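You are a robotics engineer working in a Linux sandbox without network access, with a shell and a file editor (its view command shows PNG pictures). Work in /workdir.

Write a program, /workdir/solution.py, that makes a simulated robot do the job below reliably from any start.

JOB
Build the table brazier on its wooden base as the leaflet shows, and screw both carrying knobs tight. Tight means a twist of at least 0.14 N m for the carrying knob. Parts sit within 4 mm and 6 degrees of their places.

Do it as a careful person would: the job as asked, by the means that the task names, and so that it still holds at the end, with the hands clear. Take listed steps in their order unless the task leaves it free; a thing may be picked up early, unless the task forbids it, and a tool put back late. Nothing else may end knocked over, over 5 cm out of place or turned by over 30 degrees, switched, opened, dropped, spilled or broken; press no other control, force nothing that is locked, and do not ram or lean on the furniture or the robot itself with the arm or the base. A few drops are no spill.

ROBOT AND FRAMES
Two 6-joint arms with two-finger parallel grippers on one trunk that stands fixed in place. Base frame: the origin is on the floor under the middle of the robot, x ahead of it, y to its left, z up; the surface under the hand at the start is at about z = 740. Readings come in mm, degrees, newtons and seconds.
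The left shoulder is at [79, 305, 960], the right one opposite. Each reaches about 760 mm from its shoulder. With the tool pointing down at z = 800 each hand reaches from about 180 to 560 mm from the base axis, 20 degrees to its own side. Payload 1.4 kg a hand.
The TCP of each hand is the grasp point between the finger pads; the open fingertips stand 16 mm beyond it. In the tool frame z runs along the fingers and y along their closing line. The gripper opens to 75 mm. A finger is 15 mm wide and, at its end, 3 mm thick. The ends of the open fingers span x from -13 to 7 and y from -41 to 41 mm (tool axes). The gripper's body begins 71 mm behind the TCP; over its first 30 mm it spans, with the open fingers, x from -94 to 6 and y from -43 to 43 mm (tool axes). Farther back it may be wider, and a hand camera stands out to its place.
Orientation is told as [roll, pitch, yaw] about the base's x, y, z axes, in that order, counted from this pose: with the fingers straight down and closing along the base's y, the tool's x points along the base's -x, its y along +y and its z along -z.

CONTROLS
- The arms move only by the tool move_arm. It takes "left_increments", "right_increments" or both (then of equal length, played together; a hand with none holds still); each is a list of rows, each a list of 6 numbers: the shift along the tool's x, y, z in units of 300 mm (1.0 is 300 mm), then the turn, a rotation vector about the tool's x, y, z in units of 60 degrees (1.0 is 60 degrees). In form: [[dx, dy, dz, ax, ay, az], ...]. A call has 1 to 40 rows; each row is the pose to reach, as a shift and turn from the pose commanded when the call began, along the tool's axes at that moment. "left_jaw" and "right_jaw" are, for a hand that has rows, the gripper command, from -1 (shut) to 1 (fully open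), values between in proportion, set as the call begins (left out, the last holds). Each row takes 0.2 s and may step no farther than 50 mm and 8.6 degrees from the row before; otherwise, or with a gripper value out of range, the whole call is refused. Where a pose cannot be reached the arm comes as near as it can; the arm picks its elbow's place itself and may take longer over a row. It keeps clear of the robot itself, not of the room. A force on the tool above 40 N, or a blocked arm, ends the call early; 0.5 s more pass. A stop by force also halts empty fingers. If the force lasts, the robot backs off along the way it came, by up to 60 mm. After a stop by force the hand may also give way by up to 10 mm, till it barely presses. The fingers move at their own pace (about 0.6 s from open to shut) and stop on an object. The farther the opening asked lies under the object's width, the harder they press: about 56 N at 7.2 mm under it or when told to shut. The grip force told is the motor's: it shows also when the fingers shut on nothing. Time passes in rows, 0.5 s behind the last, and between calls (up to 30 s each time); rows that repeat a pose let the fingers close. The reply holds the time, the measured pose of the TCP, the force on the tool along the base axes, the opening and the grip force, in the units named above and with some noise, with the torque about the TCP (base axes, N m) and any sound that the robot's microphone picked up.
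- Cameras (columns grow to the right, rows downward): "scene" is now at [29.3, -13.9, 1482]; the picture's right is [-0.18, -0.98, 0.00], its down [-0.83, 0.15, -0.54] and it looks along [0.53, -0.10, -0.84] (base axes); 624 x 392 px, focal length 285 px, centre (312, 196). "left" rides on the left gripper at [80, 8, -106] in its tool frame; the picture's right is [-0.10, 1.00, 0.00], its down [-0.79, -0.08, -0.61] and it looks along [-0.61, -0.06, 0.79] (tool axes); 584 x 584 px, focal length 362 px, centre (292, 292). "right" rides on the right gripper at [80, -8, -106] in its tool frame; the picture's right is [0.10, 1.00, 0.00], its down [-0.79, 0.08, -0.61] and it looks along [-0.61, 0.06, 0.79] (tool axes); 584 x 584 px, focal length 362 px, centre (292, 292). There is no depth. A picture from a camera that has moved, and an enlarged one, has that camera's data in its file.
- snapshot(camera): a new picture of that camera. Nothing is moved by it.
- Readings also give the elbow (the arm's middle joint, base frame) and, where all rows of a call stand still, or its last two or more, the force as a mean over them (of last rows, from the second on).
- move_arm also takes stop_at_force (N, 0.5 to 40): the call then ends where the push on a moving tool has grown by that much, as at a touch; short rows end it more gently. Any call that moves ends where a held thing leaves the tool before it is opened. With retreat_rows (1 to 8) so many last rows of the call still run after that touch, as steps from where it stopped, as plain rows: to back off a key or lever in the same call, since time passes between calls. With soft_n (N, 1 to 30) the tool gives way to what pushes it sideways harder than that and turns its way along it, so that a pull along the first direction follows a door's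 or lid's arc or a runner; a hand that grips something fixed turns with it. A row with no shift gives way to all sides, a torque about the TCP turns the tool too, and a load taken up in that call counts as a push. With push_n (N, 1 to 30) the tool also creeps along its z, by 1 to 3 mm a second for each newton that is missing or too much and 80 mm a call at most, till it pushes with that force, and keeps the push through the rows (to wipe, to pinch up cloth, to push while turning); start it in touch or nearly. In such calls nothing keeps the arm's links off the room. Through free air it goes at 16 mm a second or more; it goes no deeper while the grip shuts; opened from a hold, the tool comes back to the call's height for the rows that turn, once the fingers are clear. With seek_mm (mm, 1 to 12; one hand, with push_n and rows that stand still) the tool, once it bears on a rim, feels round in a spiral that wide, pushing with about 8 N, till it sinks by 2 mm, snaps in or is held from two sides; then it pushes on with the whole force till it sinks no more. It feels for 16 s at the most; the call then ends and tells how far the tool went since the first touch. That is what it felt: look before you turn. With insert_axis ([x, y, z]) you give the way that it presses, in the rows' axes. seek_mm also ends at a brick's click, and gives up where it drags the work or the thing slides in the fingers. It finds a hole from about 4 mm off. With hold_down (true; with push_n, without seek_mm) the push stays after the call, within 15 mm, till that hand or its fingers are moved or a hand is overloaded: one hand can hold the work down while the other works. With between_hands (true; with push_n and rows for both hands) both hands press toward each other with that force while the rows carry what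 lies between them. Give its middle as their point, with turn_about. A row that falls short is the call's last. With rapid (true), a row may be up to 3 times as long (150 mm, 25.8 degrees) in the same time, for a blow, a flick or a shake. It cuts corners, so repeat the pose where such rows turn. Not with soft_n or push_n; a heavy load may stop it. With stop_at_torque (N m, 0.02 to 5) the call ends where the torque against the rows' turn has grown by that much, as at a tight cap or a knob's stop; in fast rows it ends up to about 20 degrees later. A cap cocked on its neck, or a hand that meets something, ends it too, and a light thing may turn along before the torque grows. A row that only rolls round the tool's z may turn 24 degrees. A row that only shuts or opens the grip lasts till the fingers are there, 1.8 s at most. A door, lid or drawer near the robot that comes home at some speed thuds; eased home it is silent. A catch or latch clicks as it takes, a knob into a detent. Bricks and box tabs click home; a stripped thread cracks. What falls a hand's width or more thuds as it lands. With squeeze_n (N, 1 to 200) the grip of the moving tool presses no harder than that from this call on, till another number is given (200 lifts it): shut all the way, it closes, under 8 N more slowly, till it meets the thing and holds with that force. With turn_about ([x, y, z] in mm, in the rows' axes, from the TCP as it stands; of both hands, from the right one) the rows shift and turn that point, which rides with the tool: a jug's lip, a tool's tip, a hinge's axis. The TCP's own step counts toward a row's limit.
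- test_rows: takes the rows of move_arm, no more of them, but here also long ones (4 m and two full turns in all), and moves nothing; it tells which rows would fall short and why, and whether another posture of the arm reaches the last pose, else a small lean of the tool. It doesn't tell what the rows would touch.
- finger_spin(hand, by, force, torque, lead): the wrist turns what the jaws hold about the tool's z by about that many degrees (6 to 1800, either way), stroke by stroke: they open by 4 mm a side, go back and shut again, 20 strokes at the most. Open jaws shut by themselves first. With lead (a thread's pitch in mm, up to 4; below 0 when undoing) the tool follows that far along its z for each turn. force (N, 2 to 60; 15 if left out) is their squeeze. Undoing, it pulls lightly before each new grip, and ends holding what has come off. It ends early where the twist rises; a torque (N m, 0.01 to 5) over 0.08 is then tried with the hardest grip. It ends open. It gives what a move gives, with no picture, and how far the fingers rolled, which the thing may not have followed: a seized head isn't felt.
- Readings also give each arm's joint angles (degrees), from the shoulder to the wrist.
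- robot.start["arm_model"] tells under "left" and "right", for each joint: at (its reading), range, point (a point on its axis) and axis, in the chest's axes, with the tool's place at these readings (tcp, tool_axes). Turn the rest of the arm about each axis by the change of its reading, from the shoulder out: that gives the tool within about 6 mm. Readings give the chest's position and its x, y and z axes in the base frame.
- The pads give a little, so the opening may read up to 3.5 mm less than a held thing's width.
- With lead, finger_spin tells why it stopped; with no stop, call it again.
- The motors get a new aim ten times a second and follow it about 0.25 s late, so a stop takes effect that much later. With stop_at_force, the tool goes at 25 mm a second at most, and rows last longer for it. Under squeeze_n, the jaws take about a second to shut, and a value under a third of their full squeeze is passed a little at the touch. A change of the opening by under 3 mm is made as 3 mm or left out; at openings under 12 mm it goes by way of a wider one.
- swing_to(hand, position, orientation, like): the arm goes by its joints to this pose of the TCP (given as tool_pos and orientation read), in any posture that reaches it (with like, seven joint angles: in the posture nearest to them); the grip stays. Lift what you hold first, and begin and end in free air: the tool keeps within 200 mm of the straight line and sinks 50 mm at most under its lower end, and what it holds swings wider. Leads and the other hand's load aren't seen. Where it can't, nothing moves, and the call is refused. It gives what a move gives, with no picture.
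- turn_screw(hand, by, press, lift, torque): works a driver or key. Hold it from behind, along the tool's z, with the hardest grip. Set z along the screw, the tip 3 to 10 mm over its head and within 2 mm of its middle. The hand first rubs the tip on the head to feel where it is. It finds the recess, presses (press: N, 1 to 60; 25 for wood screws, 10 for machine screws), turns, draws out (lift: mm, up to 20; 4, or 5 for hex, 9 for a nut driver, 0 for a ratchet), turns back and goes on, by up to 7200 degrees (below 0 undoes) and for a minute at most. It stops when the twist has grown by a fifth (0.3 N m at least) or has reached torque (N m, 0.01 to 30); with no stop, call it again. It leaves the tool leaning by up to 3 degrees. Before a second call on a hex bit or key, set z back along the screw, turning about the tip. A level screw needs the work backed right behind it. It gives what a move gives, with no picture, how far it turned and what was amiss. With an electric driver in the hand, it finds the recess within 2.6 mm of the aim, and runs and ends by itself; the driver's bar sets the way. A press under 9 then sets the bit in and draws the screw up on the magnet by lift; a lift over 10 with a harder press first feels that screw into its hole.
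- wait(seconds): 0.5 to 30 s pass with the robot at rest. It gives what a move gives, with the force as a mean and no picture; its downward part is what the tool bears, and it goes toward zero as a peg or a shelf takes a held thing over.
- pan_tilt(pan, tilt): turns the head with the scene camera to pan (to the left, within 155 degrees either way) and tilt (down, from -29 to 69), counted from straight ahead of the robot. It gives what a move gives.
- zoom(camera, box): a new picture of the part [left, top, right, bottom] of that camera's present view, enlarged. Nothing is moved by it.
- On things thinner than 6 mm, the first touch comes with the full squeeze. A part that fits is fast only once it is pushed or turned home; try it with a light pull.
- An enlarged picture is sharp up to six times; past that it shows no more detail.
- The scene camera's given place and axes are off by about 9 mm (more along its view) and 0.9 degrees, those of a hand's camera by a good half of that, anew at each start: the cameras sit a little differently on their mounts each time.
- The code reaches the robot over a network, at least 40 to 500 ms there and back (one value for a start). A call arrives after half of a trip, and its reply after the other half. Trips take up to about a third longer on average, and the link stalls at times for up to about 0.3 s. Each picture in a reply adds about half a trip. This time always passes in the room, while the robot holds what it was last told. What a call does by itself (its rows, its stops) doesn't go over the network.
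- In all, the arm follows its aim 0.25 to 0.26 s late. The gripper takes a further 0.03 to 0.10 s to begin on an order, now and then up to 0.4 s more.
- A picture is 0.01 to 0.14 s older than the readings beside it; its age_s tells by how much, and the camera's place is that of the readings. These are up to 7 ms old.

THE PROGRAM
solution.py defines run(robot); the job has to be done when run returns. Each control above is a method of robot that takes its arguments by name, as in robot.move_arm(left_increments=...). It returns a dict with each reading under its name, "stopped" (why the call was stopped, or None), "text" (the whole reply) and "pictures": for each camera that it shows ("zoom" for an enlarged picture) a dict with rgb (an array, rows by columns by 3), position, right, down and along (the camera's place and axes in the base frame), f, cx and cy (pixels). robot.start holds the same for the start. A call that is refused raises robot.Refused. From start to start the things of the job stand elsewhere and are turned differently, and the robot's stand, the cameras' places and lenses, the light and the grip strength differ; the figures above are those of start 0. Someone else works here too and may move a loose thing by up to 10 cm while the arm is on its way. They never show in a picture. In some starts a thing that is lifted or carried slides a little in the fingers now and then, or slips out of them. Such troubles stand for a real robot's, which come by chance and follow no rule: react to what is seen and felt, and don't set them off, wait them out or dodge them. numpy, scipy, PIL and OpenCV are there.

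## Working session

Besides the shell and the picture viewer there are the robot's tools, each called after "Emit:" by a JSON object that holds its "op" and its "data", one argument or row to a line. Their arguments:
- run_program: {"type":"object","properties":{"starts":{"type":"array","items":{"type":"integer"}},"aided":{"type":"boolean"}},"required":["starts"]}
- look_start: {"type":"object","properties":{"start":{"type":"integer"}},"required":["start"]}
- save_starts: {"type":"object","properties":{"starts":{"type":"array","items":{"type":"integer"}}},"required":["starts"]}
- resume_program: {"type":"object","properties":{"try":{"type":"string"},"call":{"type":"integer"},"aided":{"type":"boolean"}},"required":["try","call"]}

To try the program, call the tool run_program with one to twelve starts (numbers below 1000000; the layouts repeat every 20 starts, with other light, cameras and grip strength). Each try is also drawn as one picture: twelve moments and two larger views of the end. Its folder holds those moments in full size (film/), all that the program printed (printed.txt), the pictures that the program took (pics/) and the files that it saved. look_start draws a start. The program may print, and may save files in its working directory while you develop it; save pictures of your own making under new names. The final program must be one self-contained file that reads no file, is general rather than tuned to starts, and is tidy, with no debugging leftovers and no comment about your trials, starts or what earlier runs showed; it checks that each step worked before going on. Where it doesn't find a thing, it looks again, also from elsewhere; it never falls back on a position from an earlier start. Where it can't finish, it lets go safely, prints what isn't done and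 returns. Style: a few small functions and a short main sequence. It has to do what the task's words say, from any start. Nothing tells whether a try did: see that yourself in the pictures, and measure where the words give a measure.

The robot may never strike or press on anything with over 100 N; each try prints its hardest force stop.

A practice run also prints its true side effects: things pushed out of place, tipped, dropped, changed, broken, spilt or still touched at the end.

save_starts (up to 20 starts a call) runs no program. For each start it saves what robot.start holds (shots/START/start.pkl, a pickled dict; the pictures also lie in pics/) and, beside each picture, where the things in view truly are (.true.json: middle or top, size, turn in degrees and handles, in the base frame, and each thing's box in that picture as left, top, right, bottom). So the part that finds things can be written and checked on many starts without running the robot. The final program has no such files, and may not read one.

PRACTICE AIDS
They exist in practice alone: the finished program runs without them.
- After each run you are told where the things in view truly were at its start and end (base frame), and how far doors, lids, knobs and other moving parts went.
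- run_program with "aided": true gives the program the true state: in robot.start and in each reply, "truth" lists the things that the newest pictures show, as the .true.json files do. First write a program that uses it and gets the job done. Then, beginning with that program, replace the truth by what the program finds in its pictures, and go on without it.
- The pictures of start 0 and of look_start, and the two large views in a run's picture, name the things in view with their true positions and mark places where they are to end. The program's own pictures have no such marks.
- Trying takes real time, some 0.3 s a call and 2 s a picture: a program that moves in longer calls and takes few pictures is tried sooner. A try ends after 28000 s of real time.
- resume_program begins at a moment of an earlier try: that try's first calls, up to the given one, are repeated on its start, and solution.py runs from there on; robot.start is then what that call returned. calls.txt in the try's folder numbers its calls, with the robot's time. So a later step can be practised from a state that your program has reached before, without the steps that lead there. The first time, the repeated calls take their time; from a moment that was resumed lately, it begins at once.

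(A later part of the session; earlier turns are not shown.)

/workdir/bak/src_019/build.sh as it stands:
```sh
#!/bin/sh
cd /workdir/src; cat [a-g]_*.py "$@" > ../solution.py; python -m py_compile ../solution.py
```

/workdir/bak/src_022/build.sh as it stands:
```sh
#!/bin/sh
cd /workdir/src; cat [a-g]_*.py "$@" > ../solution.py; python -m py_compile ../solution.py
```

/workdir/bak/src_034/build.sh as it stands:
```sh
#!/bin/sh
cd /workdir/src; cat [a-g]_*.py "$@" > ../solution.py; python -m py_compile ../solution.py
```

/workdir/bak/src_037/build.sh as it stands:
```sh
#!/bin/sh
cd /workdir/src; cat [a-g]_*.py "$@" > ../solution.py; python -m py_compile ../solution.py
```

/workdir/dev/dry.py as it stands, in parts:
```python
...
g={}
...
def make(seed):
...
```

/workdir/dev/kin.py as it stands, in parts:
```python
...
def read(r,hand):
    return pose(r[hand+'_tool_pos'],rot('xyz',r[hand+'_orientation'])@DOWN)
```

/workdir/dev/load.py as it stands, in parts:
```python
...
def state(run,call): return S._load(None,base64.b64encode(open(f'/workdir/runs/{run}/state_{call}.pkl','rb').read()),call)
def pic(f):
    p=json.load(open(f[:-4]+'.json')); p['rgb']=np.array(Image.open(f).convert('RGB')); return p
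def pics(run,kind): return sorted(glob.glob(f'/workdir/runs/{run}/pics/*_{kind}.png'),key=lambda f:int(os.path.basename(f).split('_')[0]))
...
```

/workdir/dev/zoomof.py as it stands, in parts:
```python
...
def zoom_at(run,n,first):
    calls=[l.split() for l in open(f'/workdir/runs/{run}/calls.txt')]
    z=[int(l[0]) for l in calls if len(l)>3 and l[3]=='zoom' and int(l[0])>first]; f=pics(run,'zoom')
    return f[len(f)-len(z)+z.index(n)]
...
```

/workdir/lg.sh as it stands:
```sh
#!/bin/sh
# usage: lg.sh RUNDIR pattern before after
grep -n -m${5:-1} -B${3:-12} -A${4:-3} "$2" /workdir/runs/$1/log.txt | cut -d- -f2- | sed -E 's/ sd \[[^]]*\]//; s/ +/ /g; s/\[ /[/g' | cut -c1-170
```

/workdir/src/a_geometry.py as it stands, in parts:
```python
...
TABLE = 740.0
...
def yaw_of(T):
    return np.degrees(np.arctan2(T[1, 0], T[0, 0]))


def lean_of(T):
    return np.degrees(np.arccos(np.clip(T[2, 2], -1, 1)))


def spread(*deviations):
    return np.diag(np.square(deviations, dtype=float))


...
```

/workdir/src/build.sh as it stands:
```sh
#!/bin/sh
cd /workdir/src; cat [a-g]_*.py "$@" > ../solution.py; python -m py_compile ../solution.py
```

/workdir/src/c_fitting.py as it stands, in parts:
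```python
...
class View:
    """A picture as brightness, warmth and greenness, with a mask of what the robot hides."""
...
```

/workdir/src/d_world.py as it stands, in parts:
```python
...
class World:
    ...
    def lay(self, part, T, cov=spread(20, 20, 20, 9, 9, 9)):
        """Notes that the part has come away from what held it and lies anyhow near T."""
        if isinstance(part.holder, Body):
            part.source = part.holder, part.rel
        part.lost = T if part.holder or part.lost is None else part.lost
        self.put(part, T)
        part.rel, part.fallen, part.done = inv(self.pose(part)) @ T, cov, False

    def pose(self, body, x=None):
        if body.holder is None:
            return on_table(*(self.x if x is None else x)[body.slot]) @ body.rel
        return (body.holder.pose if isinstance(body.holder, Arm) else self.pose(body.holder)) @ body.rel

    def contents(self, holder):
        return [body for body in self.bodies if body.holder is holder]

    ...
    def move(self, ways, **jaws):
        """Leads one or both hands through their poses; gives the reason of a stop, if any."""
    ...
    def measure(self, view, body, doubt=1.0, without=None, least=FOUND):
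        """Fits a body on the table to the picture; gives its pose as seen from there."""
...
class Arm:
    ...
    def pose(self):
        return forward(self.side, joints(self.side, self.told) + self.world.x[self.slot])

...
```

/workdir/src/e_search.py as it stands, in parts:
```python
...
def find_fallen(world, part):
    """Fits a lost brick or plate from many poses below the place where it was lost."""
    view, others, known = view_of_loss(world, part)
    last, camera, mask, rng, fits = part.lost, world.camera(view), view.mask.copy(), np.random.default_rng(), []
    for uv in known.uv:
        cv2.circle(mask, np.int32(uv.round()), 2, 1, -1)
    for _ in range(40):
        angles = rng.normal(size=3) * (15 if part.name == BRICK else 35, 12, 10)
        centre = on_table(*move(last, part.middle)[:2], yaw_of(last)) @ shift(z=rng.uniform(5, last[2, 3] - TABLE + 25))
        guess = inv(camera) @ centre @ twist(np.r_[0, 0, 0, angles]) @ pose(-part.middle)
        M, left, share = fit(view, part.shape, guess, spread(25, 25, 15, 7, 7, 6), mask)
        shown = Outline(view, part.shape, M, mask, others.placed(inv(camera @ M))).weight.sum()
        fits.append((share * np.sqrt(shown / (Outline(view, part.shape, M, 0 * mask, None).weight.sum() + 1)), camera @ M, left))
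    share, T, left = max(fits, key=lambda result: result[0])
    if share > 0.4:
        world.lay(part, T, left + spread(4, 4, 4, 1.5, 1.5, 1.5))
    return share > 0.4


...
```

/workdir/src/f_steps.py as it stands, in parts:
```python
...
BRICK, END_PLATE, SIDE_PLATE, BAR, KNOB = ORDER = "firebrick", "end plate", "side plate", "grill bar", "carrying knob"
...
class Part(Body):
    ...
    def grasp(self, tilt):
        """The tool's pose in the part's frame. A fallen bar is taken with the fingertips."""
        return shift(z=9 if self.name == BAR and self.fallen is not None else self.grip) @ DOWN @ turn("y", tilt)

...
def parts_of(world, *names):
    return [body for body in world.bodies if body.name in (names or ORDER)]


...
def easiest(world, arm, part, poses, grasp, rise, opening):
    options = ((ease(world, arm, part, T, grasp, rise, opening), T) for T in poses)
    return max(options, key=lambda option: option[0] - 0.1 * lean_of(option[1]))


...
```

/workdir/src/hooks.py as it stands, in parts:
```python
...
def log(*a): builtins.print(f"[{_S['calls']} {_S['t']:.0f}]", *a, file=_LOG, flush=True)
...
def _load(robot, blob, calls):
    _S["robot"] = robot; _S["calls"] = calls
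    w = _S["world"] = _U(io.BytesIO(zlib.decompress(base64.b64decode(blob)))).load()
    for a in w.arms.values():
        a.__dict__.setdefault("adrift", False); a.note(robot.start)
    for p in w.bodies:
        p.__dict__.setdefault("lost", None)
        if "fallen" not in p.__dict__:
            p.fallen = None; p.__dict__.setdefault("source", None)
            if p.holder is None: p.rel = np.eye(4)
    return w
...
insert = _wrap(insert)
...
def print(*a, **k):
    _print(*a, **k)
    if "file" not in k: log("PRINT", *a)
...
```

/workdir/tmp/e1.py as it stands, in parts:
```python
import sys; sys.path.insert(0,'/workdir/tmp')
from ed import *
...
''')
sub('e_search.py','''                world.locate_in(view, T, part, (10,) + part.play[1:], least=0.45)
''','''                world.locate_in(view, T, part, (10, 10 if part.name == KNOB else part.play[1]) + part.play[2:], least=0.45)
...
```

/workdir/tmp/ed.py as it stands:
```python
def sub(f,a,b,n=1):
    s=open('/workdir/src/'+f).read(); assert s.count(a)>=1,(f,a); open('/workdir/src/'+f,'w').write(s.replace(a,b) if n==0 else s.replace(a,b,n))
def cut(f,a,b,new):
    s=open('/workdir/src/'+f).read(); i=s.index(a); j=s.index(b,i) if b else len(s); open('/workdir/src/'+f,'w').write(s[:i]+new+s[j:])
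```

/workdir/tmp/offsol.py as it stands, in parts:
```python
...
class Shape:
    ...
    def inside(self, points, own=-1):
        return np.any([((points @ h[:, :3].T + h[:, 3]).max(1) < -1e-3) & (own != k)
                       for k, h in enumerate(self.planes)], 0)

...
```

Emit:
{"op": "run_program", "data": {
  "starts": [41,42,43,46,47,49,52,53,54,58],
  "aided": true
}}

```text
start 41: the program ran to its end; ended at 716 s after 397 calls; force stops 0; side effects: none; picture: runs/038_start41/film.png
truly, at the start (base frame, mm): brazier base middle [509.0, -9.0, 763.0], turned -82.0 degrees; firebrick middle [372.0, 427.0, 751.0], turned -2.0 degrees; firebrick middle [268.0, 80.0, 751.0], turned -87.0 degrees; firebrick middle [282.0, -238.0, 751.0], turned -174.0 degrees; firebrick middle [326.0, -401.0, 751.0], turned 58.0 degrees; notched end plate middle [511.0, 388.0, 792.0], turned -122.0 degrees; side plate middle [589.0, 340.0, 781.0], turned -122.0 degrees; notched end plate middle [550.0, 364.0, 792.0], turned -122.0 degrees; side plate middle [628.0, 315.0, 781.0], turned -122.0 degrees; grill bar middle [446.0, -364.0, 767.0], turned -96.0 degrees; grill bar middle [486.0, -368.0, 767.0], turned -96.0 degrees; grill bar middle [525.0, -373.0, 767.0], turned -96.0 degrees; grill bar middle [565.0, -377.0, 767.0], turned -96.0 degrees; grill bar middle [605.0, -382.0, 767.0], turned -96.0 degrees; grill bar middle [645.0, -386.0, 767.0], turned -96.0 degrees; carrying knob middle [411.0, 224.0, 758.0], turned -101.0 degrees
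truly, at the end (base frame, mm): brazier base middle [362.0, 29.0, 763.0], turned -88.0 degrees; firebrick middle [395.0, 82.0, 775.0], turned -88.0 degrees; firebrick middle [324.0, 79.0, 775.0], turned -88.0 degrees; firebrick middle [398.0, -21.0, 775.0], turned -88.0 degrees; firebrick middle [329.0, -24.0, 775.0], turned -87.0 degrees; notched end plate middle [366.0, -77.0, 806.0], turned -178.0 degrees; side plate middle [591.0, 339.0, 781.0], turned -122.0 degrees; notched end plate middle [576.0, 347.0, 797.0], turned -122.0 degrees; side plate middle [629.0, 315.0, 781.0], turned -122.0 degrees; grill bar middle [446.0, -364.0, 767.0], turned -96.0 degrees; grill bar middle [486.0, -368.0, 767.0], turned -96.0 degrees; grill bar middle [525.0, -373.0, 767.0], turned -96.0 degrees; grill bar middle [565.0, -377.0, 767.0], turned -96.0 degrees; grill bar middle [605.0, -382.0, 767.0], turned -96.0 degrees; grill bar middle [645.0, -386.0, 767.0], turned -96.0 degrees; carrying knob middle [279.0, 418.0, 758.0], turned -102.0 degrees

start 42: the program ran to its end; ended at 934 s after 449 calls; force stops 0; side effects: none; picture: runs/038_start42/film.png
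truly, at the start (base frame, mm): brazier base middle [563.0, 43.0, 763.0], turned -83.0 degrees; firebrick middle [327.0, 355.0, 751.0], turned 21.0 degrees; firebrick middle [309.0, 188.0, 751.0], turned -79.0 degrees; firebrick middle [332.0, -13.0, 751.0], turned 30.0 degrees; firebrick middle [398.0, -264.0, 751.0], turned 63.0 degrees; notched end plate middle [434.0, 404.0, 792.0], turned -100.0 degrees; side plate middle [524.0, 388.0, 781.0], turned -100.0 degrees; notched end plate middle [479.0, 396.0, 792.0], turned -100.0 degrees; side plate middle [570.0, 380.0, 781.0], turned -100.0 degrees; grill bar middle [504.0, -304.0, 767.0], turned -108.0 degrees; grill bar middle [542.0, -317.0, 767.0], turned -108.0 degrees; grill bar middle [580.0, -329.0, 767.0], turned -108.0 degrees; grill bar middle [618.0, -341.0, 767.0], turned -108.0 degrees; grill bar middle [657.0, -353.0, 767.0], turned -108.0 degrees; grill bar middle [695.0, -365.0, 767.0], turned -108.0 degrees; carrying knob middle [343.0, 90.0, 758.0], turned 175.0 degrees
truly, at the end (base frame, mm): brazier base middle [370.0, 31.0, 763.0], turned -88.0 degrees; firebrick middle [333.0, 81.0, 775.0], turned -88.0 degrees; firebrick middle [402.0, 83.0, 775.0], turned -88.0 degrees; firebrick middle [337.0, -22.0, 775.0], turned 93.0 degrees; firebrick middle [406.0, -19.0, 775.0], turned 93.0 degrees; notched end plate middle [375.0, -75.0, 806.0], turned -178.0 degrees; side plate middle [527.0, 388.0, 781.0], turned -100.0 degrees; notched end plate middle [509.0, 391.0, 797.0], turned -100.0 degrees; side plate middle [570.0, 380.0, 781.0], turned -100.0 degrees; grill bar middle [504.0, -304.0, 767.0], turned -108.0 degrees; grill bar middle [542.0, -317.0, 767.0], turned -108.0 degrees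; grill bar middle [580.0, -329.0, 767.0], turned -108.0 degrees; grill bar middle [618.0, -341.0, 767.0], turned -108.0 degrees; grill bar middle [657.0, -353.0, 767.0], turned -108.0 degrees; grill bar middle [695.0, -365.0, 767.0], turned -108.0 degrees; carrying knob middle [362.0, 271.0, 758.0], turned 169.0 degrees
Setback: the carrying knob is not where it was expected

start 43: the program ran to its end; ended at 725 s after 412 calls; force stops 0; side effects: none; picture: runs/038_start43/film.png
truly, at the start (base frame, mm): brazier base middle [506.0, 21.0, 763.0], turned 87.0 degrees; firebrick middle [370.0, 364.0, 751.0], turned 82.0 degrees; firebrick middle [324.0, 119.0, 751.0], turned -21.0 degrees; firebrick middle [281.0, -90.0, 751.0], turned -104.0 degrees; firebrick middle [282.0, -271.0, 751.0], turned -104.0 degrees; notched end plate middle [465.0, 397.0, 792.0], turned -110.0 degrees; side plate middle [551.0, 366.0, 781.0], turned -110.0 degrees; notched end plate middle [508.0, 381.0, 792.0], turned -110.0 degrees; side plate middle [595.0, 351.0, 781.0], turned -110.0 degrees; grill bar middle [361.0, -318.0, 767.0], turned -84.0 degrees; grill bar middle [401.0, -314.0, 767.0], turned -84.0 degrees; grill bar middle [441.0, -310.0, 767.0], turned -84.0 degrees; grill bar middle [481.0, -305.0, 767.0], turned -84.0 degrees; grill bar middle [520.0, -301.0, 767.0], turned -84.0 degrees; grill bar middle [560.0, -297.0, 767.0], turned -84.0 degrees; carrying knob middle [313.0, 39.0, 758.0], turned -179.0 degrees
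truly, at the end (base frame, mm): brazier base middle [361.0, 27.0, 763.0], turned 93.0 degrees; firebrick middle [393.0, 80.0, 775.0], turned 93.0 degrees; firebrick middle [323.0, 76.0, 775.0], turned -87.0 degrees; firebrick middle [398.0, -23.0, 775.0], turned -87.0 degrees; firebrick middle [328.0, -26.0, 775.0], turned 94.0 degrees; notched end plate middle [367.0, -79.0, 806.0], turned -177.0 degrees; side plate middle [492.0, 281.0, 779.0], turned -139.0 degrees; notched end plate middle [356.0, 133.0, 806.0], turned -177.0 degrees; side plate middle [597.0, 350.0, 781.0], turned -110.0 degrees; grill bar middle [361.0, -318.0, 767.0], turned -84.0 degrees; grill bar middle [401.0, -314.0, 767.0], turned -84.0 degrees; grill bar middle [441.0, -310.0, 767.0], turned -84.0 degrees; grill bar middle [481.0, -305.0, 767.0], turned -84.0 degrees; grill bar middle [520.0, -301.0, 767.0], turned -84.0 degrees; grill bar middle [560.0, -297.0, 767.0], turned -84.0 degrees; carrying knob middle [338.0, 486.0, 758.0], turned -179.0 degrees

start 46: the program ran to its end; ended at 858 s after 435 calls; force stops 0; side effects: none; picture: runs/038_start46/film.png
truly, at the start (base frame, mm): brazier base middle [513.0, 20.0, 763.0], turned 95.0 degrees; firebrick middle [389.0, 443.0, 751.0], turned -64.0 degrees; firebrick middle [350.0, 284.0, 751.0], turned -44.0 degrees; firebrick middle [322.0, -87.0, 751.0], turned -24.0 degrees; firebrick middle [382.0, -303.0, 751.0], turned 107.0 degrees; notched end plate middle [572.0, 343.0, 792.0], turned -62.0 degrees; side plate middle [653.0, 386.0, 781.0], turned -62.0 degrees; notched end plate middle [612.0, 364.0, 792.0], turned -62.0 degrees; side plate middle [694.0, 407.0, 781.0], turned -62.0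 degrees; grill bar middle [504.0, -322.0, 767.0], turned -101.0 degrees; grill bar middle [543.0, -329.0, 767.0], turned -101.0 degrees; grill bar middle [583.0, -337.0, 767.0], turned -101.0 degrees; grill bar middle [622.0, -344.0, 767.0], turned -101.0 degrees; grill bar middle [661.0, -352.0, 767.0], turned -101.0 degrees; grill bar middle [700.0, -360.0, 767.0], turned -101.0 degrees; carrying knob middle [329.0, 138.0, 758.0], turned 87.0 degrees
truly, at the end (base frame, mm): brazier base middle [366.0, 37.0, 763.0], turned 95.0 degrees; firebrick middle [395.0, 91.0, 775.0], turned -85.0 degrees; firebrick middle [326.0, 86.0, 775.0], turned -85.0 degrees; firebrick middle [404.0, -11.0, 775.0], turned 95.0 degrees; firebrick middle [335.0, -17.0, 775.0], turned -85.0 degrees; notched end plate middle [374.0, -68.0, 806.0], turned 5.0 degrees; side plate middle [439.0, 43.0, 805.0], turned -85.0 degrees; notched end plate middle [356.0, 143.0, 806.0], turned 5.0 degrees; side plate middle [587.0, 428.0, 747.0], turned -49.0 degrees; grill bar middle [504.0, -322.0, 767.0], turned -101.0 degrees; grill bar middle [543.0, -329.0, 767.0], turned -101.0 degrees; grill bar middle [583.0, -337.0, 767.0], turned -101.0 degrees; grill bar middle [622.0, -344.0, 767.0], turned -101.0 degrees; grill bar middle [661.0, -352.0, 767.0], turned -101.0 degrees; grill bar middle [700.0, -360.0, 767.0], turned -101.0 degrees; carrying knob middle [314.0, 408.0, 758.0], turned 87.0 degrees

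start 47: the program ran to its end; ended at 961 s after 507 calls; force stops 0; side effects: none; picture: runs/038_start47/film.png
truly, at the start (base frame, mm): brazier base middle [547.0, -76.0, 763.0], turned -80.0 degrees; firebrick middle [348.0, 319.0, 751.0], turned 66.0 degrees; firebrick middle [348.0, -20.0, 751.0], turned 166.0 degrees; firebrick middle [353.0, -208.0, 751.0], turned -179.0 degrees; firebrick middle [347.0, -453.0, 751.0], turned 36.0 degrees; notched end plate middle [490.0, 245.0, 792.0], turned -76.0 degrees; side plate middle [579.0, 267.0, 781.0], turned -76.0 degrees; notched end plate middle [535.0, 256.0, 792.0], turned -76.0 degrees; side plate middle [624.0, 279.0, 781.0], turned -76.0 degrees; grill bar middle [477.0, -435.0, 767.0], turned -99.0 degrees; grill bar middle [517.0, -441.0, 767.0], turned -99.0 degrees; grill bar middle [556.0, -447.0, 767.0], turned -99.0 degrees; grill bar middle [596.0, -453.0, 767.0], turned -99.0 degrees; grill bar middle [635.0, -460.0, 767.0], turned -99.0 degrees; grill bar middle [675.0, -466.0, 767.0], turned -99.0 degrees; carrying knob middle [337.0, -117.0, 758.0], turned -58.0 degrees
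truly, at the end (base frame, mm): brazier base middle [368.0, 44.0, 763.0], turned -86.0 degrees; firebrick middle [399.0, 96.0, 775.0], turned -86.0 degrees; firebrick middle [330.0, 93.0, 775.0], turned 94.0 degrees; firebrick middle [406.0, -5.0, 775.0], turned -86.0 degrees; firebrick middle [336.0, -10.0, 775.0], turned 94.0 degrees; notched end plate middle [374.0, -62.0, 806.0], turned 4.0 degrees; side plate middle [565.0, 274.0, 774.0], turned -76.0 degrees; notched end plate middle [361.0, 149.0, 806.0], turned 4.0 degrees; side plate middle [623.0, 278.0, 781.0], turned -76.0 degrees; grill bar middle [477.0, -435.0, 767.0], turned -99.0 degrees; grill bar middle [517.0, -441.0, 767.0], turned -99.0 degrees; grill bar middle [556.0, -447.0, 767.0], turned -99.0 degrees; grill bar middle [596.0, -453.0, 767.0], turned -99.0 degrees; grill bar middle [635.0, -460.0, 767.0], turned -99.0 degrees; grill bar middle [675.0, -466.0, 767.0], turned -99.0 degrees; carrying knob middle [285.0, 369.0, 758.0], turned -89.0 degrees
Setback: the left arm stopped: stopped in row 38 (left hand): the held thing left the tool; the commanded pose is now the measured one

start 49: the program ran to its end; ended at 1453 s after 734 calls; force stops 0; side effects: none; picture: runs/038_start49/film.png
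truly, at the start (base frame, mm): brazier base middle [525.0, 30.0, 763.0], turned -90.0 degrees; firebrick middle [373.0, 131.0, 751.0], turned 94.0 degrees; firebrick middle [335.0, 288.0, 751.0], turned -169.0 degrees; firebrick middle [332.0, -70.0, 751.0], turned -81.0 degrees; firebrick middle [333.0, -237.0, 751.0], turned -79.0 degrees; notched end plate middle [516.0, 418.0, 792.0], turned -103.0 degrees; side plate middle [605.0, 397.0, 781.0], turned -103.0 degrees; notched end plate middle [560.0, 407.0, 792.0], turned -103.0 degrees; side plate middle [650.0, 386.0, 781.0], turned -103.0 degrees; grill bar middle [467.0, -288.0, 767.0], turned -88.0 degrees; grill bar middle [507.0, -287.0, 767.0], turned -88.0 degrees; grill bar middle [547.0, -286.0, 767.0], turned -88.0 degrees; grill bar middle [587.0, -284.0, 767.0], turned -88.0 degrees; grill bar middle [627.0, -283.0, 767.0], turned -88.0 degrees; grill bar middle [667.0, -282.0, 767.0], turned -88.0 degrees; carrying knob middle [447.0, 259.0, 758.0], turned -146.0 degrees
truly, at the end (base frame, mm): brazier base middle [362.0, 39.0, 763.0], turned -85.0 degrees; firebrick middle [323.0, 87.0, 775.0], turned 95.0 degrees; firebrick middle [392.0, 93.0, 775.0], turned 95.0 degrees; firebrick middle [402.0, -9.0, 775.0], turned -85.0 degrees; firebrick middle [331.0, -16.0, 775.0], turned 95.0 degrees; notched end plate middle [371.0, -67.0, 806.0], turned -175.0 degrees; side plate middle [436.0, 45.0, 805.0], turned 95.0 degrees; notched end plate middle [352.0, 144.0, 806.0], turned -175.0 degrees; side plate middle [288.0, 31.0, 805.0], turned 95.0 degrees; grill bar middle [467.0, -288.0, 767.0], turned -88.0 degrees; grill bar middle [507.0, -287.0, 767.0], turned -88.0 degrees; grill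 bar middle [547.0, -286.0, 767.0], turned -88.0 degrees; grill bar middle [587.0, -284.0, 767.0], turned -88.0 degrees; grill bar middle [627.0, -283.0, 767.0], turned -88.0 degrees; grill bar middle [667.0, -282.0, 767.0], turned -88.0 degrees; carrying knob middle [346.0, -458.0, 758.0], turned 24.0 degrees
Setback: the firebrick is not where it was expected
Setback: the right arm stopped: stopped in row 5 (right hand): the held thing left the tool; the commanded pose is now the measured one

start 52: the program ran to its end; ended at 818 s after 483 calls; force stops 0; side effects: none; picture: runs/038_start52/film.png
truly, at the start (base frame, mm): brazier base middle [519.0, -24.0, 763.0], turned -91.0 degrees; firebrick middle [335.0, 277.0, 751.0], turned 107.0 degrees; firebrick middle [328.0, 116.0, 751.0], turned -120.0 degrees; firebrick middle [315.0, -229.0, 751.0], turned 110.0 degrees; firebrick middle [363.0, -403.0, 751.0], turned -51.0 degrees; notched end plate middle [475.0, 358.0, 792.0], turned -111.0 degrees; side plate middle [561.0, 326.0, 781.0], turned -111.0 degrees; notched end plate middle [518.0, 342.0, 792.0], turned -111.0 degrees; side plate middle [604.0, 310.0, 781.0], turned -111.0 degrees; grill bar middle [459.0, -368.0, 767.0], turned -83.0 degrees; grill bar middle [499.0, -363.0, 767.0], turned -83.0 degrees; grill bar middle [538.0, -358.0, 767.0], turned -83.0 degrees; grill bar middle [578.0, -353.0, 767.0], turned -83.0 degrees; grill bar middle [618.0, -348.0, 767.0], turned -83.0 degrees; grill bar middle [658.0, -343.0, 767.0], turned -83.0 degrees; carrying knob middle [349.0, -47.0, 758.0], turned 32.0 degrees
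truly, at the end (base frame, mm): brazier base middle [371.0, 35.0, 763.0], turned -87.0 degrees; firebrick middle [403.0, 88.0, 775.0], turned 93.0 degrees; firebrick middle [334.0, 84.0, 775.0], turned -87.0 degrees; firebrick middle [409.0, -15.0, 775.0], turned -87.0 degrees; firebrick middle [339.0, -18.0, 775.0], turned 93.0 degrees; notched end plate middle [377.0, -71.0, 806.0], turned -177.0 degrees; side plate middle [445.0, 39.0, 805.0], turned 93.0 degrees; notched end plate middle [365.0, 141.0, 806.0], turned -177.0 degrees; side plate middle [519.0, 143.0, 757.0], turned -93.0 degrees; grill bar middle [459.0, -368.0, 767.0], turned -83.0 degrees; grill bar middle [499.0, -363.0, 767.0], turned -83.0 degrees; grill bar middle [538.0, -358.0, 767.0], turned -83.0 degrees; grill bar middle [578.0, -353.0, 767.0], turned -83.0 degrees; grill bar middle [618.0, -348.0, 767.0], turned -83.0 degrees; grill bar middle [658.0, -343.0, 767.0], turned -83.0 degrees; carrying knob middle [334.0, 489.0, 758.0], turned 32.0 degrees

start 53: the program ran to its end; ended at 581 s after 317 calls; force stops 0; side effects: none; picture: runs/038_start53/film.png
truly, at the start (base frame, mm): brazier base middle [540.0, 36.0, 763.0], turned -97.0 degrees; firebrick middle [348.0, 450.0, 751.0], turned 139.0 degrees; firebrick middle [336.0, 105.0, 751.0], turned -103.0 degrees; firebrick middle [310.0, -198.0, 751.0], turned -6.0 degrees; firebrick middle [300.0, -346.0, 751.0], turned -97.0 degrees; notched end plate middle [506.0, 364.0, 792.0], turned -82.0 degrees; side plate middle [597.0, 377.0, 781.0], turned -82.0 degrees; notched end plate middle [551.0, 370.0, 792.0], turned -82.0 degrees; side plate middle [642.0, 383.0, 781.0], turned -82.0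 degrees; grill bar middle [418.0, -300.0, 767.0], turned -103.0 degrees; grill bar middle [457.0, -309.0, 767.0], turned -103.0 degrees; grill bar middle [496.0, -318.0, 767.0], turned -103.0 degrees; grill bar middle [535.0, -327.0, 767.0], turned -103.0 degrees; grill bar middle [574.0, -336.0, 767.0], turned -103.0 degrees; grill bar middle [613.0, -345.0, 767.0], turned -103.0 degrees; carrying knob middle [334.0, 275.0, 758.0], turned 90.0 degrees
truly, at the end (base frame, mm): brazier base middle [369.0, 29.0, 763.0], turned -87.0 degrees; firebrick middle [401.0, 82.0, 775.0], turned 92.0 degrees; firebrick middle [331.0, 79.0, 775.0], turned -87.0 degrees; firebrick middle [405.0, -20.0, 775.0], turned 93.0 degrees; firebrick middle [336.0, -24.0, 775.0], turned 93.0 degrees; notched end plate middle [458.0, 352.0, 757.0], turned -82.0 degrees; side plate middle [597.0, 377.0, 781.0], turned -82.0 degrees; notched end plate middle [553.0, 370.0, 792.0], turned -82.0 degrees; side plate middle [642.0, 383.0, 781.0], turned -82.0 degrees; grill bar middle [418.0, -300.0, 767.0], turned -103.0 degrees; grill bar middle [457.0, -309.0, 767.0], turned -103.0 degrees; grill bar middle [496.0, -318.0, 767.0], turned -103.0 degrees; grill bar middle [535.0, -327.0, 767.0], turned -103.0 degrees; grill bar middle [574.0, -336.0, 767.0], turned -103.0 degrees; grill bar middle [613.0, -345.0, 767.0], turned -103.0 degrees; carrying knob middle [334.0, 275.0, 758.0], turned 90.0 degrees

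start 54: the program ran to its end; ended at 747 s after 385 calls; force stops 0; side effects: none; picture: runs/038_start54/film.png
truly, at the start (base frame, mm): brazier base middle [534.0, -22.0, 763.0], turned -89.0 degrees; firebrick middle [330.0, 383.0, 751.0], turned -94.0 degrees; firebrick middle [349.0, -6.0, 751.0], turned -41.0 degrees; firebrick middle [382.0, -163.0, 751.0], turned -101.0 degrees; firebrick middle [318.0, -356.0, 751.0], turned -97.0 degrees; notched end plate middle [529.0, 288.0, 792.0], turned -69.0 degrees; side plate middle [615.0, 321.0, 781.0], turned -69.0 degrees; notched end plate middle [572.0, 304.0, 792.0], turned -69.0 degrees; grill bar middle [431.0, -368.0, 767.0], turned -98.0 degrees; grill bar middle [471.0, -373.0, 767.0], turned -98.0 degrees; grill bar middle [510.0, -379.0, 767.0], turned -98.0 degrees; grill bar middle [550.0, -384.0, 767.0], turned -98.0 degrees; grill bar middle [589.0, -389.0, 767.0], turned -98.0 degrees; grill bar middle [629.0, -394.0, 767.0], turned -98.0 degrees; carrying knob middle [403.0, 367.0, 758.0], turned 130.0 degrees; carrying knob middle [300.0, -164.0, 758.0], turned -134.0 degrees
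truly, at the end (base frame, mm): brazier base middle [365.0, 33.0, 763.0], turned -87.0 degrees; firebrick middle [397.0, 86.0, 775.0], turned -87.0 degrees; firebrick middle [327.0, 82.0, 775.0], turned -87.0 degrees; firebrick middle [402.0, -17.0, 775.0], turned -87.0 degrees; firebrick middle [332.0, -21.0, 775.0], turned 93.0 degrees; notched end plate middle [478.0, 109.0, 769.0], turned -55.0 degrees; side plate middle [615.0, 321.0, 781.0], turned -69.0 degrees; notched end plate middle [572.0, 304.0, 792.0], turned -69.0 degrees; side plate middle [657.0, 338.0, 781.0], turned -69.0 degrees; grill bar middle [431.0, -368.0, 767.0], turned -98.0 degrees; grill bar middle [471.0, -373.0, 767.0], turned -98.0 degrees; grill bar middle [510.0, -379.0, 767.0], turned -98.0 degrees; grill bar middle [550.0, -384.0, 767.0], turned -98.0 degrees; grill bar middle [589.0, -389.0, 767.0], turned -98.0 degrees; grill bar middle [629.0, -394.0, 767.0], turned -98.0 degrees; carrying knob middle [403.0, 367.0, 758.0], turned 130.0 degrees

start 58: the program ran to its end; ended at 950 s after 570 calls; force stops 0; side effects: none; picture: runs/038_start58/film.png
truly, at the start (base frame, mm): brazier base middle [515.0, -60.0, 763.0], turned -83.0 degrees; firebrick middle [309.0, 305.0, 751.0], turned 77.0 degrees; firebrick middle [317.0, 121.0, 751.0], turned 160.0 degrees; firebrick middle [332.0, -50.0, 751.0], turned -113.0 degrees; firebrick middle [315.0, -398.0, 751.0], turned 127.0 degrees; notched end plate middle [385.0, 301.0, 792.0], turned -90.0 degrees; side plate middle [477.0, 301.0, 781.0], turned -90.0 degrees; notched end plate middle [431.0, 301.0, 792.0], turned -90.0 degrees; side plate middle [523.0, 302.0, 781.0], turned -90.0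 degrees; grill bar middle [417.0, -405.0, 767.0], turned -98.0 degrees; grill bar middle [456.0, -411.0, 767.0], turned -98.0 degrees; grill bar middle [496.0, -417.0, 767.0], turned -98.0 degrees; grill bar middle [536.0, -423.0, 767.0], turned -98.0 degrees; grill bar middle [575.0, -429.0, 767.0], turned -98.0 degrees; grill bar middle [615.0, -435.0, 767.0], turned -98.0 degrees; carrying knob middle [242.0, 218.0, 758.0], turned -79.0 degrees
truly, at the end (base frame, mm): brazier base middle [370.0, 25.0, 763.0], turned -89.0 degrees; firebrick middle [403.0, 77.0, 775.0], turned 91.0 degrees; firebrick middle [334.0, 76.0, 775.0], turned 91.0 degrees; firebrick middle [406.0, -26.0, 775.0], turned -88.0 degrees; firebrick middle [336.0, -27.0, 775.0], turned -88.0 degrees; notched end plate middle [372.0, -81.0, 806.0], turned 1.0 degrees; side plate middle [444.0, 26.0, 805.0], turned -89.0 degrees; notched end plate middle [368.0, 131.0, 806.0], turned 1.0 degrees; side plate middle [509.0, 244.0, 774.0], turned -91.0 degrees; grill bar middle [417.0, -405.0, 767.0], turned -98.0 degrees; grill bar middle [456.0, -411.0, 767.0], turned -98.0 degrees; grill bar middle [496.0, -417.0, 767.0], turned -98.0 degrees; grill bar middle [536.0, -423.0, 767.0], turned -98.0 degrees; grill bar middle [575.0, -429.0, 767.0], turned -98.0 degrees; grill bar middle [615.0, -435.0, 767.0], turned -98.0 degrees; carrying knob middle [242.0, 218.0, 758.0], turned -79.0 degrees
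Setback: the firebrick is not where it was expected
```

```bash
cd /workdir; for d in runs/038_*; do echo == $d; awk '/DROPPED/{f=1;delete s; n=0} f&&/DROPPED|RECOV|SETBACK|> find_fallen|GAVE/{l=$0; sub(/^\[[0-9 ]*\] */,"",l); if(/> find_fallen/&&n++>1) next; if(!s[l]++)print $1,l} f&&/TRUE/&&$NF>6{l=$0; sub(/^\[[0-9 ]*\] */,"",l); if(!s[l]++)print l}' $d/log.txt; done | sed -E 's/ +/ /g; s/\[ /[/g; s/\.0([],])/\1/g' | cut -c1-110
```

```text
== runs/038_start41
[348 DROPPED end plate 0.08 of 29 rows at [539.4 376.3 842.1]
TRUE notched end plate [576, 347, 797] -122.0 48
[363 -> find_fallen True [571.8 352.9 797.2] 58 47 0
[365 SETBACK a end plate is out of reach
[379 -> find_fallen True [603.8 334.2 906.7] 30 37 0
[397 GAVE UP gave up
== runs/038_start42
[340 DROPPED end plate 0.15 of 30 rows at [435.4 388.6 860.7]
TRUE notched end plate [445, 396, 807] -104.0 11
[354 -> find_fallen True [439.5 395.7 805.8] 75 11 0
[388 RECOVERED 0
[403 DROPPED end plate 0.15 of 21 rows at [469.7 399.1 833.4]
TRUE notched end plate [509, 391, 797] -100.0 48
[417 -> find_fallen True [502.3 388.8 798.8] 79 48 0
[419 SETBACK a end plate is out of reach
[432 -> find_fallen True [503.7 389.9 796.7] 79 47 0
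[449 GAVE UP gave up
== runs/038_start43
[365 DROPPED side plate 0.25 of 34 rows at [516.9 313.4 867.7]
TRUE side plate [492, 281, 779] -139.0 50
[380 -> find_fallen True [481.5 279.6 794.4] 41 49 0
[382 SETBACK a side plate is out of reach
[395 -> find_fallen True [481.9 279.7 792.9] 41 49 0
[412 GAVE UP gave up
== runs/038_start46
[386 DROPPED side plate 0.0 of 36 rows at [561.1 380.1 771.1]
TRUE side plate [587, 428, 747] -49.0 101
[401 -> find_fallen True [592.4 413.6 752.2] -50 101 0
[403 SETBACK a side plate is out of reach
[417 -> find_fallen True [594. 415.2 749.4] -51 101 0
[435 GAVE UP gave up
== runs/038_start47
[324 DROPPED end plate 0.08 of 36 rows at [482.7 247. 807.5]
[339 -> find_fallen True [482. 244.7 813.1] -76 0 0
[371 RECOVERED 0
[389 DROPPED end plate 0.15 of 32 rows at [515. 246.6 797.7]
TRUE notched end plate [492, 254, 782] -76.0 42
[404 -> find_fallen True [488. 252.3 785. ] -76 41 0
[440 RECOVERED 0
[458 DROPPED side plate 0.08 of 23 rows at [560.7 272.5 781.8]
TRUE side plate [565, 274, 774] -76.0 42
[473 -> find_fallen True [560. 271.7 775.6] -75 34 0
[475 SETBACK a side plate is out of reach
[489 -> find_fallen True [559.5 271.5 776. ] -76 33 0
[507 GAVE UP gave up
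== runs/038_start49
[495 DROPPED side plate 0.5 of 36 rows at [492.7 208.5 870.5]
TRUE side plate [489, 221, 785] -177.0 7
[509 -> find_fallen True [490.7 202.8 833.8] 2 22 0
[524 SETBACK a side plate was not gripped
[538 -> find_fallen True [508.9 214.7 765.6] 0 5 0
[586 RECOVERED 1
[604 DROPPED side plate 0.5 of 51 rows at [474.8 157.6 877.3]
TRUE side plate [480, 174, 787] -174.0 8
[618 -> find_fallen True [453.7 155.9 834.6] 5 18 0
[635 SETBACK a side plate was not gripped
[649 -> find_fallen True [479.6 164.7 797.6] 3 14 0
[734 RECOVERED 1
== runs/038_start52
[437 DROPPED side plate 0.5 of 34 rows at [486.5 146. 869.6]
TRUE side plate [519, 143, 757] -93.0 88
[451 -> find_fallen True [516.5 136.3 755.2] -89 30 0
[453 SETBACK a side plate is out of reach
[466 -> find_fallen True [516.9 136.4 754.4] -89 30 0
[483 GAVE UP gave up
== runs/038_start53
[271 DROPPED end plate 0.15 of 42 rows at [488.4 329.9 813.1]
TRUE notched end plate [458, 352, 757] -82.0 68
[285 -> find_fallen True [446.6 353. 761.2] -82 68 0
[287 SETBACK a end plate is out of reach
[300 -> find_fallen True [447.3 353.3 759.9] -82 69 0
[317 GAVE UP gave up
== runs/038_start54
[333 DROPPED end plate 0.5 of 36 rows at [468.1 127.8 816.3]
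TRUE notched end plate [478, 109, 769] -55.0 78
[347 -> find_fallen True [474.2 107.7 772.3] -54 77 0
[349 SETBACK a end plate is out of reach
[362 -> find_fallen False [461. 88.9 866. ] -28 7 0
[385 GAVE UP gave up
== runs/038_start58
[445 DROPPED side plate 0.25 of 27 rows at [468.6 288.7 866.1]
[459 -> find_fallen True [473. 285.7 802.4] -88 2 0
[506 RECOVERED 0
[524 DROPPED side plate 0.25 of 26 rows at [490.8 271.2 866. ]
TRUE side plate [509, 244, 774] -91.0 42
[538 -> find_fallen True [498.4 262.4 773.8] -89 45 0
[540 SETBACK a side plate is out of reach
[553 -> find_fallen True [490.5 258.5 785.8] -91 39 0
[570 GAVE UP gave up
```

```bash
cd /workdir; src/build.sh; (W=100000 timeout 560 python dev/dry.py 100 200 > tmp/dry2.txt); grep -c " ok " tmp/dry2.txt; grep "FAIL\|hit\|reach\|table\|step" tmp/dry2.txt | sed -E 's/\(SLIDE[^)]*\)[^(]*//g' | cut -c1-200; grep "^80 " tmp/dry.txt
```

```text
98
118 ok moved 4 10s (hit, left, [pick], firebrick, end plate) 
140 FAIL a side plate is out of reach moved 6 7s (pk, end, -32, 44, 0)
160 FAIL a side plate is out of reach moved 5 7s (pk, end, -32, 52, 0) 
80 FAIL a side plate is out of reach moved 5 6s (hit, left, [pick], firebrick, end plate) (SLIDE, base, 2, ([390.0, -30.0], -92, 551), [42, 20], 0) (pk, end, -32, 13, 0) (SLIDE, plate rack, 2, [-20.0, 40.0], [10], 2)
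```

```bash
cd /workdir; grep "^140 \|^160 \|^120 \|^100 " tmp/dry2.txt | cut -c1-300; cat > tmp/d0.py <<'E'
import sys; sys.path.insert(0,'/workdir/dev')
import dry; from dry import *
for seed in (80,140,160):
    w=make(seed)
    try: g['build'](w)
    except Trouble as e:
        print(seed,e,'table',w.table,'base',w.pose(w.base)[:2,3],round(yaw_of(w.pose(w.base))))
        arm=w.arms[1]; rack=w.bodies[1]; print(' rack',w.pose(rack)[:2,3],round(yaw_of(w.pose(rack))),len(w.contents(rack)))
        part=next(p for p in parts_of(w,SIDE_PLATE) if not p.done)
        for tilt in range(-40,17,8):
            gr=part.grasp(tilt)
            a=easiest(w,arm,part,[w.pose(part)@S for S in part.turns],gr,24,12)[0]
            b=easiest(w,arm,part,[w.pose(w.base)@part.place@S for S in part.turns],gr,part.rise+10,6)[0]
            print('  ',tilt,round(a,1),round(b,1))
E
python tmp/d0.py
```

```text
100 ok moved 4 10s (SLIDE, base, 2, ([390.0, -20.0], -92, 543), [28, 20], 0) (pk, end, -32, 35, 0) (SLIDE, plate rack, 1, [-40.0, 0.0], [10], 1) (SLIDE, plate rack, 1, [40.0, 0.0], [10], 0)
120 ok moved 6 10s (SLIDE, base, 2, ([390.0, -20.0], -92, 543), [28, 20], 0) (pk, end, -32, 51, 0)
140 FAIL a side plate is out of reach moved 6 7s (SLIDE, base, 2, ([390.0, -30.0], -92, 551), [28, 10], 0) (pk, end, -32, 44, 0)
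160 FAIL a side plate is out of reach moved 5 7s (SLIDE, base, 2, ([390.0, -40.0], -92, 559), [28, 10], 0) (pk, end, -32, 52, 0) (SLIDE, plate rack, 1, [-20.0, 20.0], [10], 2)
80 a side plate is out of reach table (np.float64(312.0), -640, 620) base [390. -30.] -92
 rack [493. 282.] -101 2
   -40 6 6
   -32 6 6
   -24 6 -6.3
   -16 6 -27.0
   -8 6 -27.0
   0 6 -21.8
   8 6 -8.5
   16 6 -7.0
140 a side plate is out of reach table (np.float64(312.0), -640, 620) base [390. -30.] -92
 rack [495. 279.] -111 2
   -40 6 6
   -32 6 6
   -24 6 -6.3
   -16 6 -27.0
   -8 6 -27.0
   0 6 -21.8
   8 6 -8.5
   16 6 -7.0
160 a side plate is out of reach table (np.float64(312.0), -640, 620) base [390. -40.] -92
 rack [507. 278.] -115 2
   -40 6 6
   -32 6 6
   -24 6 -14.3
   -16 6 -27.0
   -8 6 -27.0
   0 6 -27.0
   8 6 -9.4
   16 6 -8.0
```

```bash
cd /workdir; cat dev/load.py dev/t17.py; ./lg.sh 038_start43 "> find_fallen" 62 0 | grep -v "^\[380.* fit " | cut -c1-110; ls runs/038_start43/pics | tail -42 | grep png | tr '\n' ' '
```

```text
import sys,os,json,glob,base64,re,numpy as np
from PIL import Image
os.makedirs('/tmp/o',exist_ok=True); os.chdir('/tmp/o'); sys.path.insert(0,'/workdir')
import solution as S
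S.SAVE=False
def state(run,call): return S._load(None,base64.b64encode(open(f'/workdir/runs/{run}/state_{call}.pkl','rb').read()),call)
def pic(f):
    p=json.load(open(f[:-4]+'.json')); p['rgb']=np.array(Image.open(f).convert('RGB')); return p
def pics(run,kind): return sorted(glob.glob(f'/workdir/runs/{run}/pics/*_{kind}.png'),key=lambda f:int(os.path.basename(f).split('_')[0]))
def checkpoints(run,tag): return [int(m) for m in re.findall(rf'CHECKPOINT {tag} (\d+)',open(f'/workdir/runs/{run}/log.txt').read())]
from load import *
import time
cases=[('033_start52',576,646,(500,4,803),55),('032_start52',610,679,(522,-179,745),-16),('031_start52',449,513,(469,-279,769),-56),('030_start52',577,646,(435,-43,856),52),('030_start52',511,577,(490,-271,768),-43),('030_start52',447,511,(478,-170,745),4)]
for run,c,n,at,yaw in cases:
  for rep in range(1):
    w=state(run,c); bar=next(a.load for a in w.arms.values() if a.load); w.lay(bar,w.pose(bar))
    v=S.View(pic(f'/workdir/runs/{run}/pics/{n}_zoom.png')); w.zoom=lambda *a: v
    for b in w.contents(None):
        if b.name in('base','bar rack'):
            try: w.measure(v,b,4)
            except S.Trouble: pass
    t=time.time(); r=S.find_fallen_bar(w,bar); T=w.pose(bar)
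    print(run,r,round(w.dbg,2),(T[:3,3]-at).round(1),round((S.yaw_of(T)-yaw+90)%180-90,1),round(S.lean_of(T)),f'{time.time()-t:.1f}s',end=' | ')
    other=[b for b in S.parts_of(w,S.KNOB)][0]; other.shape=bar.shape; other.half=bar.half; w.lay(other,T)
    print('neg',S.find_fallen_bar(w,other),round(w.dbg,2))
[365 647] DROPPED side plate 0.25 of 34 rows at [516.9 313.4 867.7]
[365 647] CHECKPOINT trial 365
[365 647] free_hands 
[367 649] SWING left [0.1 0.6 -0.1] [1.9, 0.3, 1.0]
[371 653] SWING left [0. 0.2 0.1] [0.4, 0.7, -0.5]
[374 662] TRUE notched end plate [367.0, -79.0, 806.0] -177.0 0
[374 662] TRUE side plate [492.0, 281.0, 779.0] -139.0 50
[374 662] TRUE notched end plate [356.0, 133.0, 806.0] -177.0 0
[374 662] TRUE side plate [597.0, 350.0, 781.0] -110.0 4
[374 662] survey 
[376 664] find base 0.5
[377 664] fit 109 n=44 share 0.65 w 2953 d [-3.6 -1.9 1.1 -0.2 -0.1 -0.3] 0.8s
[377 664] -> find True [359. 30. 740. -87.]
[377 664] find plate rack 0.5
[378 664] fit 110 n=28 share 0.44 w 1316 d [-3.1 0.7 -0.5 -0. -0.2 -0.9] 0.6s
[378 664] -> find True [530. 379. 740. -110.]
[378 664] find bar rack 0.5
[379 664] fit 111 n=9 share 0.68 w 1433 d [0.2 0.1 -0.8 0.3 0.2 0. ] 0.5s
[379 664] -> find True [459. -305. 740. -84.]
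[379 664] find_seated side plate
[379 664] -> find_seated False
[379 664] find_fallen side plate
> find_fallen True [481.5 279.6 794.4] 41 49 0
423_zoom.png 424_zoom.png 425_zoom.png 426_zoom.png 427_zoom.png 434_scene.png 436_scene.png 437_zoom.png 438_zoom.png 439_zoom.png 440_zoom.png 441_zoom.png 442_zoom.png 449_scene.png 451_scene.png 452_zoom.png 453_zoom.png 454_zoom.png 455_zoom.png 456_zoom.png 457_zoom.png 
```

```bash
cd /workdir; python - <<'E'
import sys; sys.path.insert(0,'/workdir/tmp')
from ed import *
sub('e_search.py','''    if share > 0.4:
        world.lay(part, T, left + spread(4, 4, 4, 1.5, 1.5, 1.5))
''','''    if share > 0.4:  # the picture tells little about the distance, but the part has to rest on something
        ray, points = (T - camera)[:3, 3] / norm((T - camera)[:3, 3]), move(T, part.shape.edges["at"])
        while points[:, 2].min() > TABLE and not others.inside(points).any():
            points, T = points + 2 * ray, pose(2 * ray) @ T
        world.lay(part, T, left + spread(4, 4, 4, 1.5, 1.5, 1.5))
''')
E
src/build.sh hooks.py; sed -n '378,381p' runs/038_start43/calls.txt | cut -c1-100; cat > dev/t18.py <<'E'
from load import *
import time
from multiprocessing import Pool
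cases=[]
for d in sorted(glob.glob('/workdir/runs/038_*')):
    run=d.split('/')[-1]; L=open(d+'/log.txt').read()
    zooms=[int(l.split()[0].rstrip(':')) for l in open(d+'/calls.txt') if 'zoom' in l]; files=pics(run,'zoom')
    for m in re.finditer(r'\[(\d+) \d+\] DROPPED (.*?) 0.*?> find_fallen ',L,re.S):
        c=int(m[1]); call=int(m[0].split('\n')[-1][1:].split()[0])
        tr=[(np.array(eval(t[0])),float(t[1]),int(t[2])) for t in re.findall(r'TRUE .*?%s (\[.*?\]) (\S+) (\d+)'%m[2],m[0])]
        cases.append((run,c,files[zooms.index(call)],tr))
def one(case):
    run,c,f,tr=case
    w=state(run,c); p=next(a.load for a in w.arms.values() if a.load); w.lay(p,w.pose(p))
    v=S.View(pic(f)); w.zoom=lambda *a: v
    for b in w.contents(None):
        if b.name in('base','plate rack'):
            try: w.measure(v,b,4)
            except S.Trouble: pass
    t=time.time(); r=S.find_fallen(w,p); T=w.pose(p); mid=S.move(T,p.middle)
    at,yaw,tilt=min(tr,key=lambda t:np.linalg.norm(t[0]-mid)-t[2]/2)
    return f'{run} {c} {p.name} {r} {(mid-at).round()} yaw {round((S.yaw_of(T)-yaw+90)%180-90)} lean {round(S.lean_of(T))}/{tilt} {time.time()-t:.0f}s'
with Pool() as P:
    for r in P.imap(one,cases): print(r,flush=True)
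E
sed -i 's/a.note(robot.start)/robot and a.note(robot.start)/' src/hooks.py; src/build.sh hooks.py; cd dev; OMP_NUM_THREADS=1 python t18.py
```

```text
378 665.6 s zoom
379 666.6 s zoom
380 667.3 s zoom
381 677.2 s zoom
038_start41 348 end plate True [-1.  9. -5.] yaw 0 lean 47/48 11s
038_start42 340 end plate True [-6. -1. -1.] yaw -1 lean 11/11 11s
038_start42 403 end plate True [-5. -0. -2.] yaw 0 lean 48/48 11s
038_start43 365 side plate True [-2.  4.  2.] yaw 0 lean 49/50 12s
038_start46 386 side plate True [  6. -15.   7.] yaw -1 lean 101/101 12s
038_start47 324 end plate True [-2. -1. -1.] yaw -1 lean 1/0 11s
038_start47 389 end plate True [-19.   3.  14.] yaw 9 lean 39/42 10s
038_start47 458 side plate True [-6. -3.  3.] yaw 0 lean 32/42 13s
038_start49 495 side plate True [29. -4.  2.] yaw -1 lean 22/7 13s
038_start49 604 side plate True [  3. -13.  29.] yaw 2 lean 28/8 13s
038_start52 437 side plate True [-3. -7. -0.] yaw 4 lean 31/88 13s
038_start53 271 end plate True [-10.   2.   1.] yaw 0 lean 67/68 10s
038_start54 333 end plate True [-1. -0. -1.] yaw 1 lean 77/78 11s
038_start58 445 side plate True [-12.  18.  -1.] yaw 2 lean 2/0 11s
038_start58 524 side plate True [-18.  15.  11.] yaw 0 lean 39/42 12s
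```

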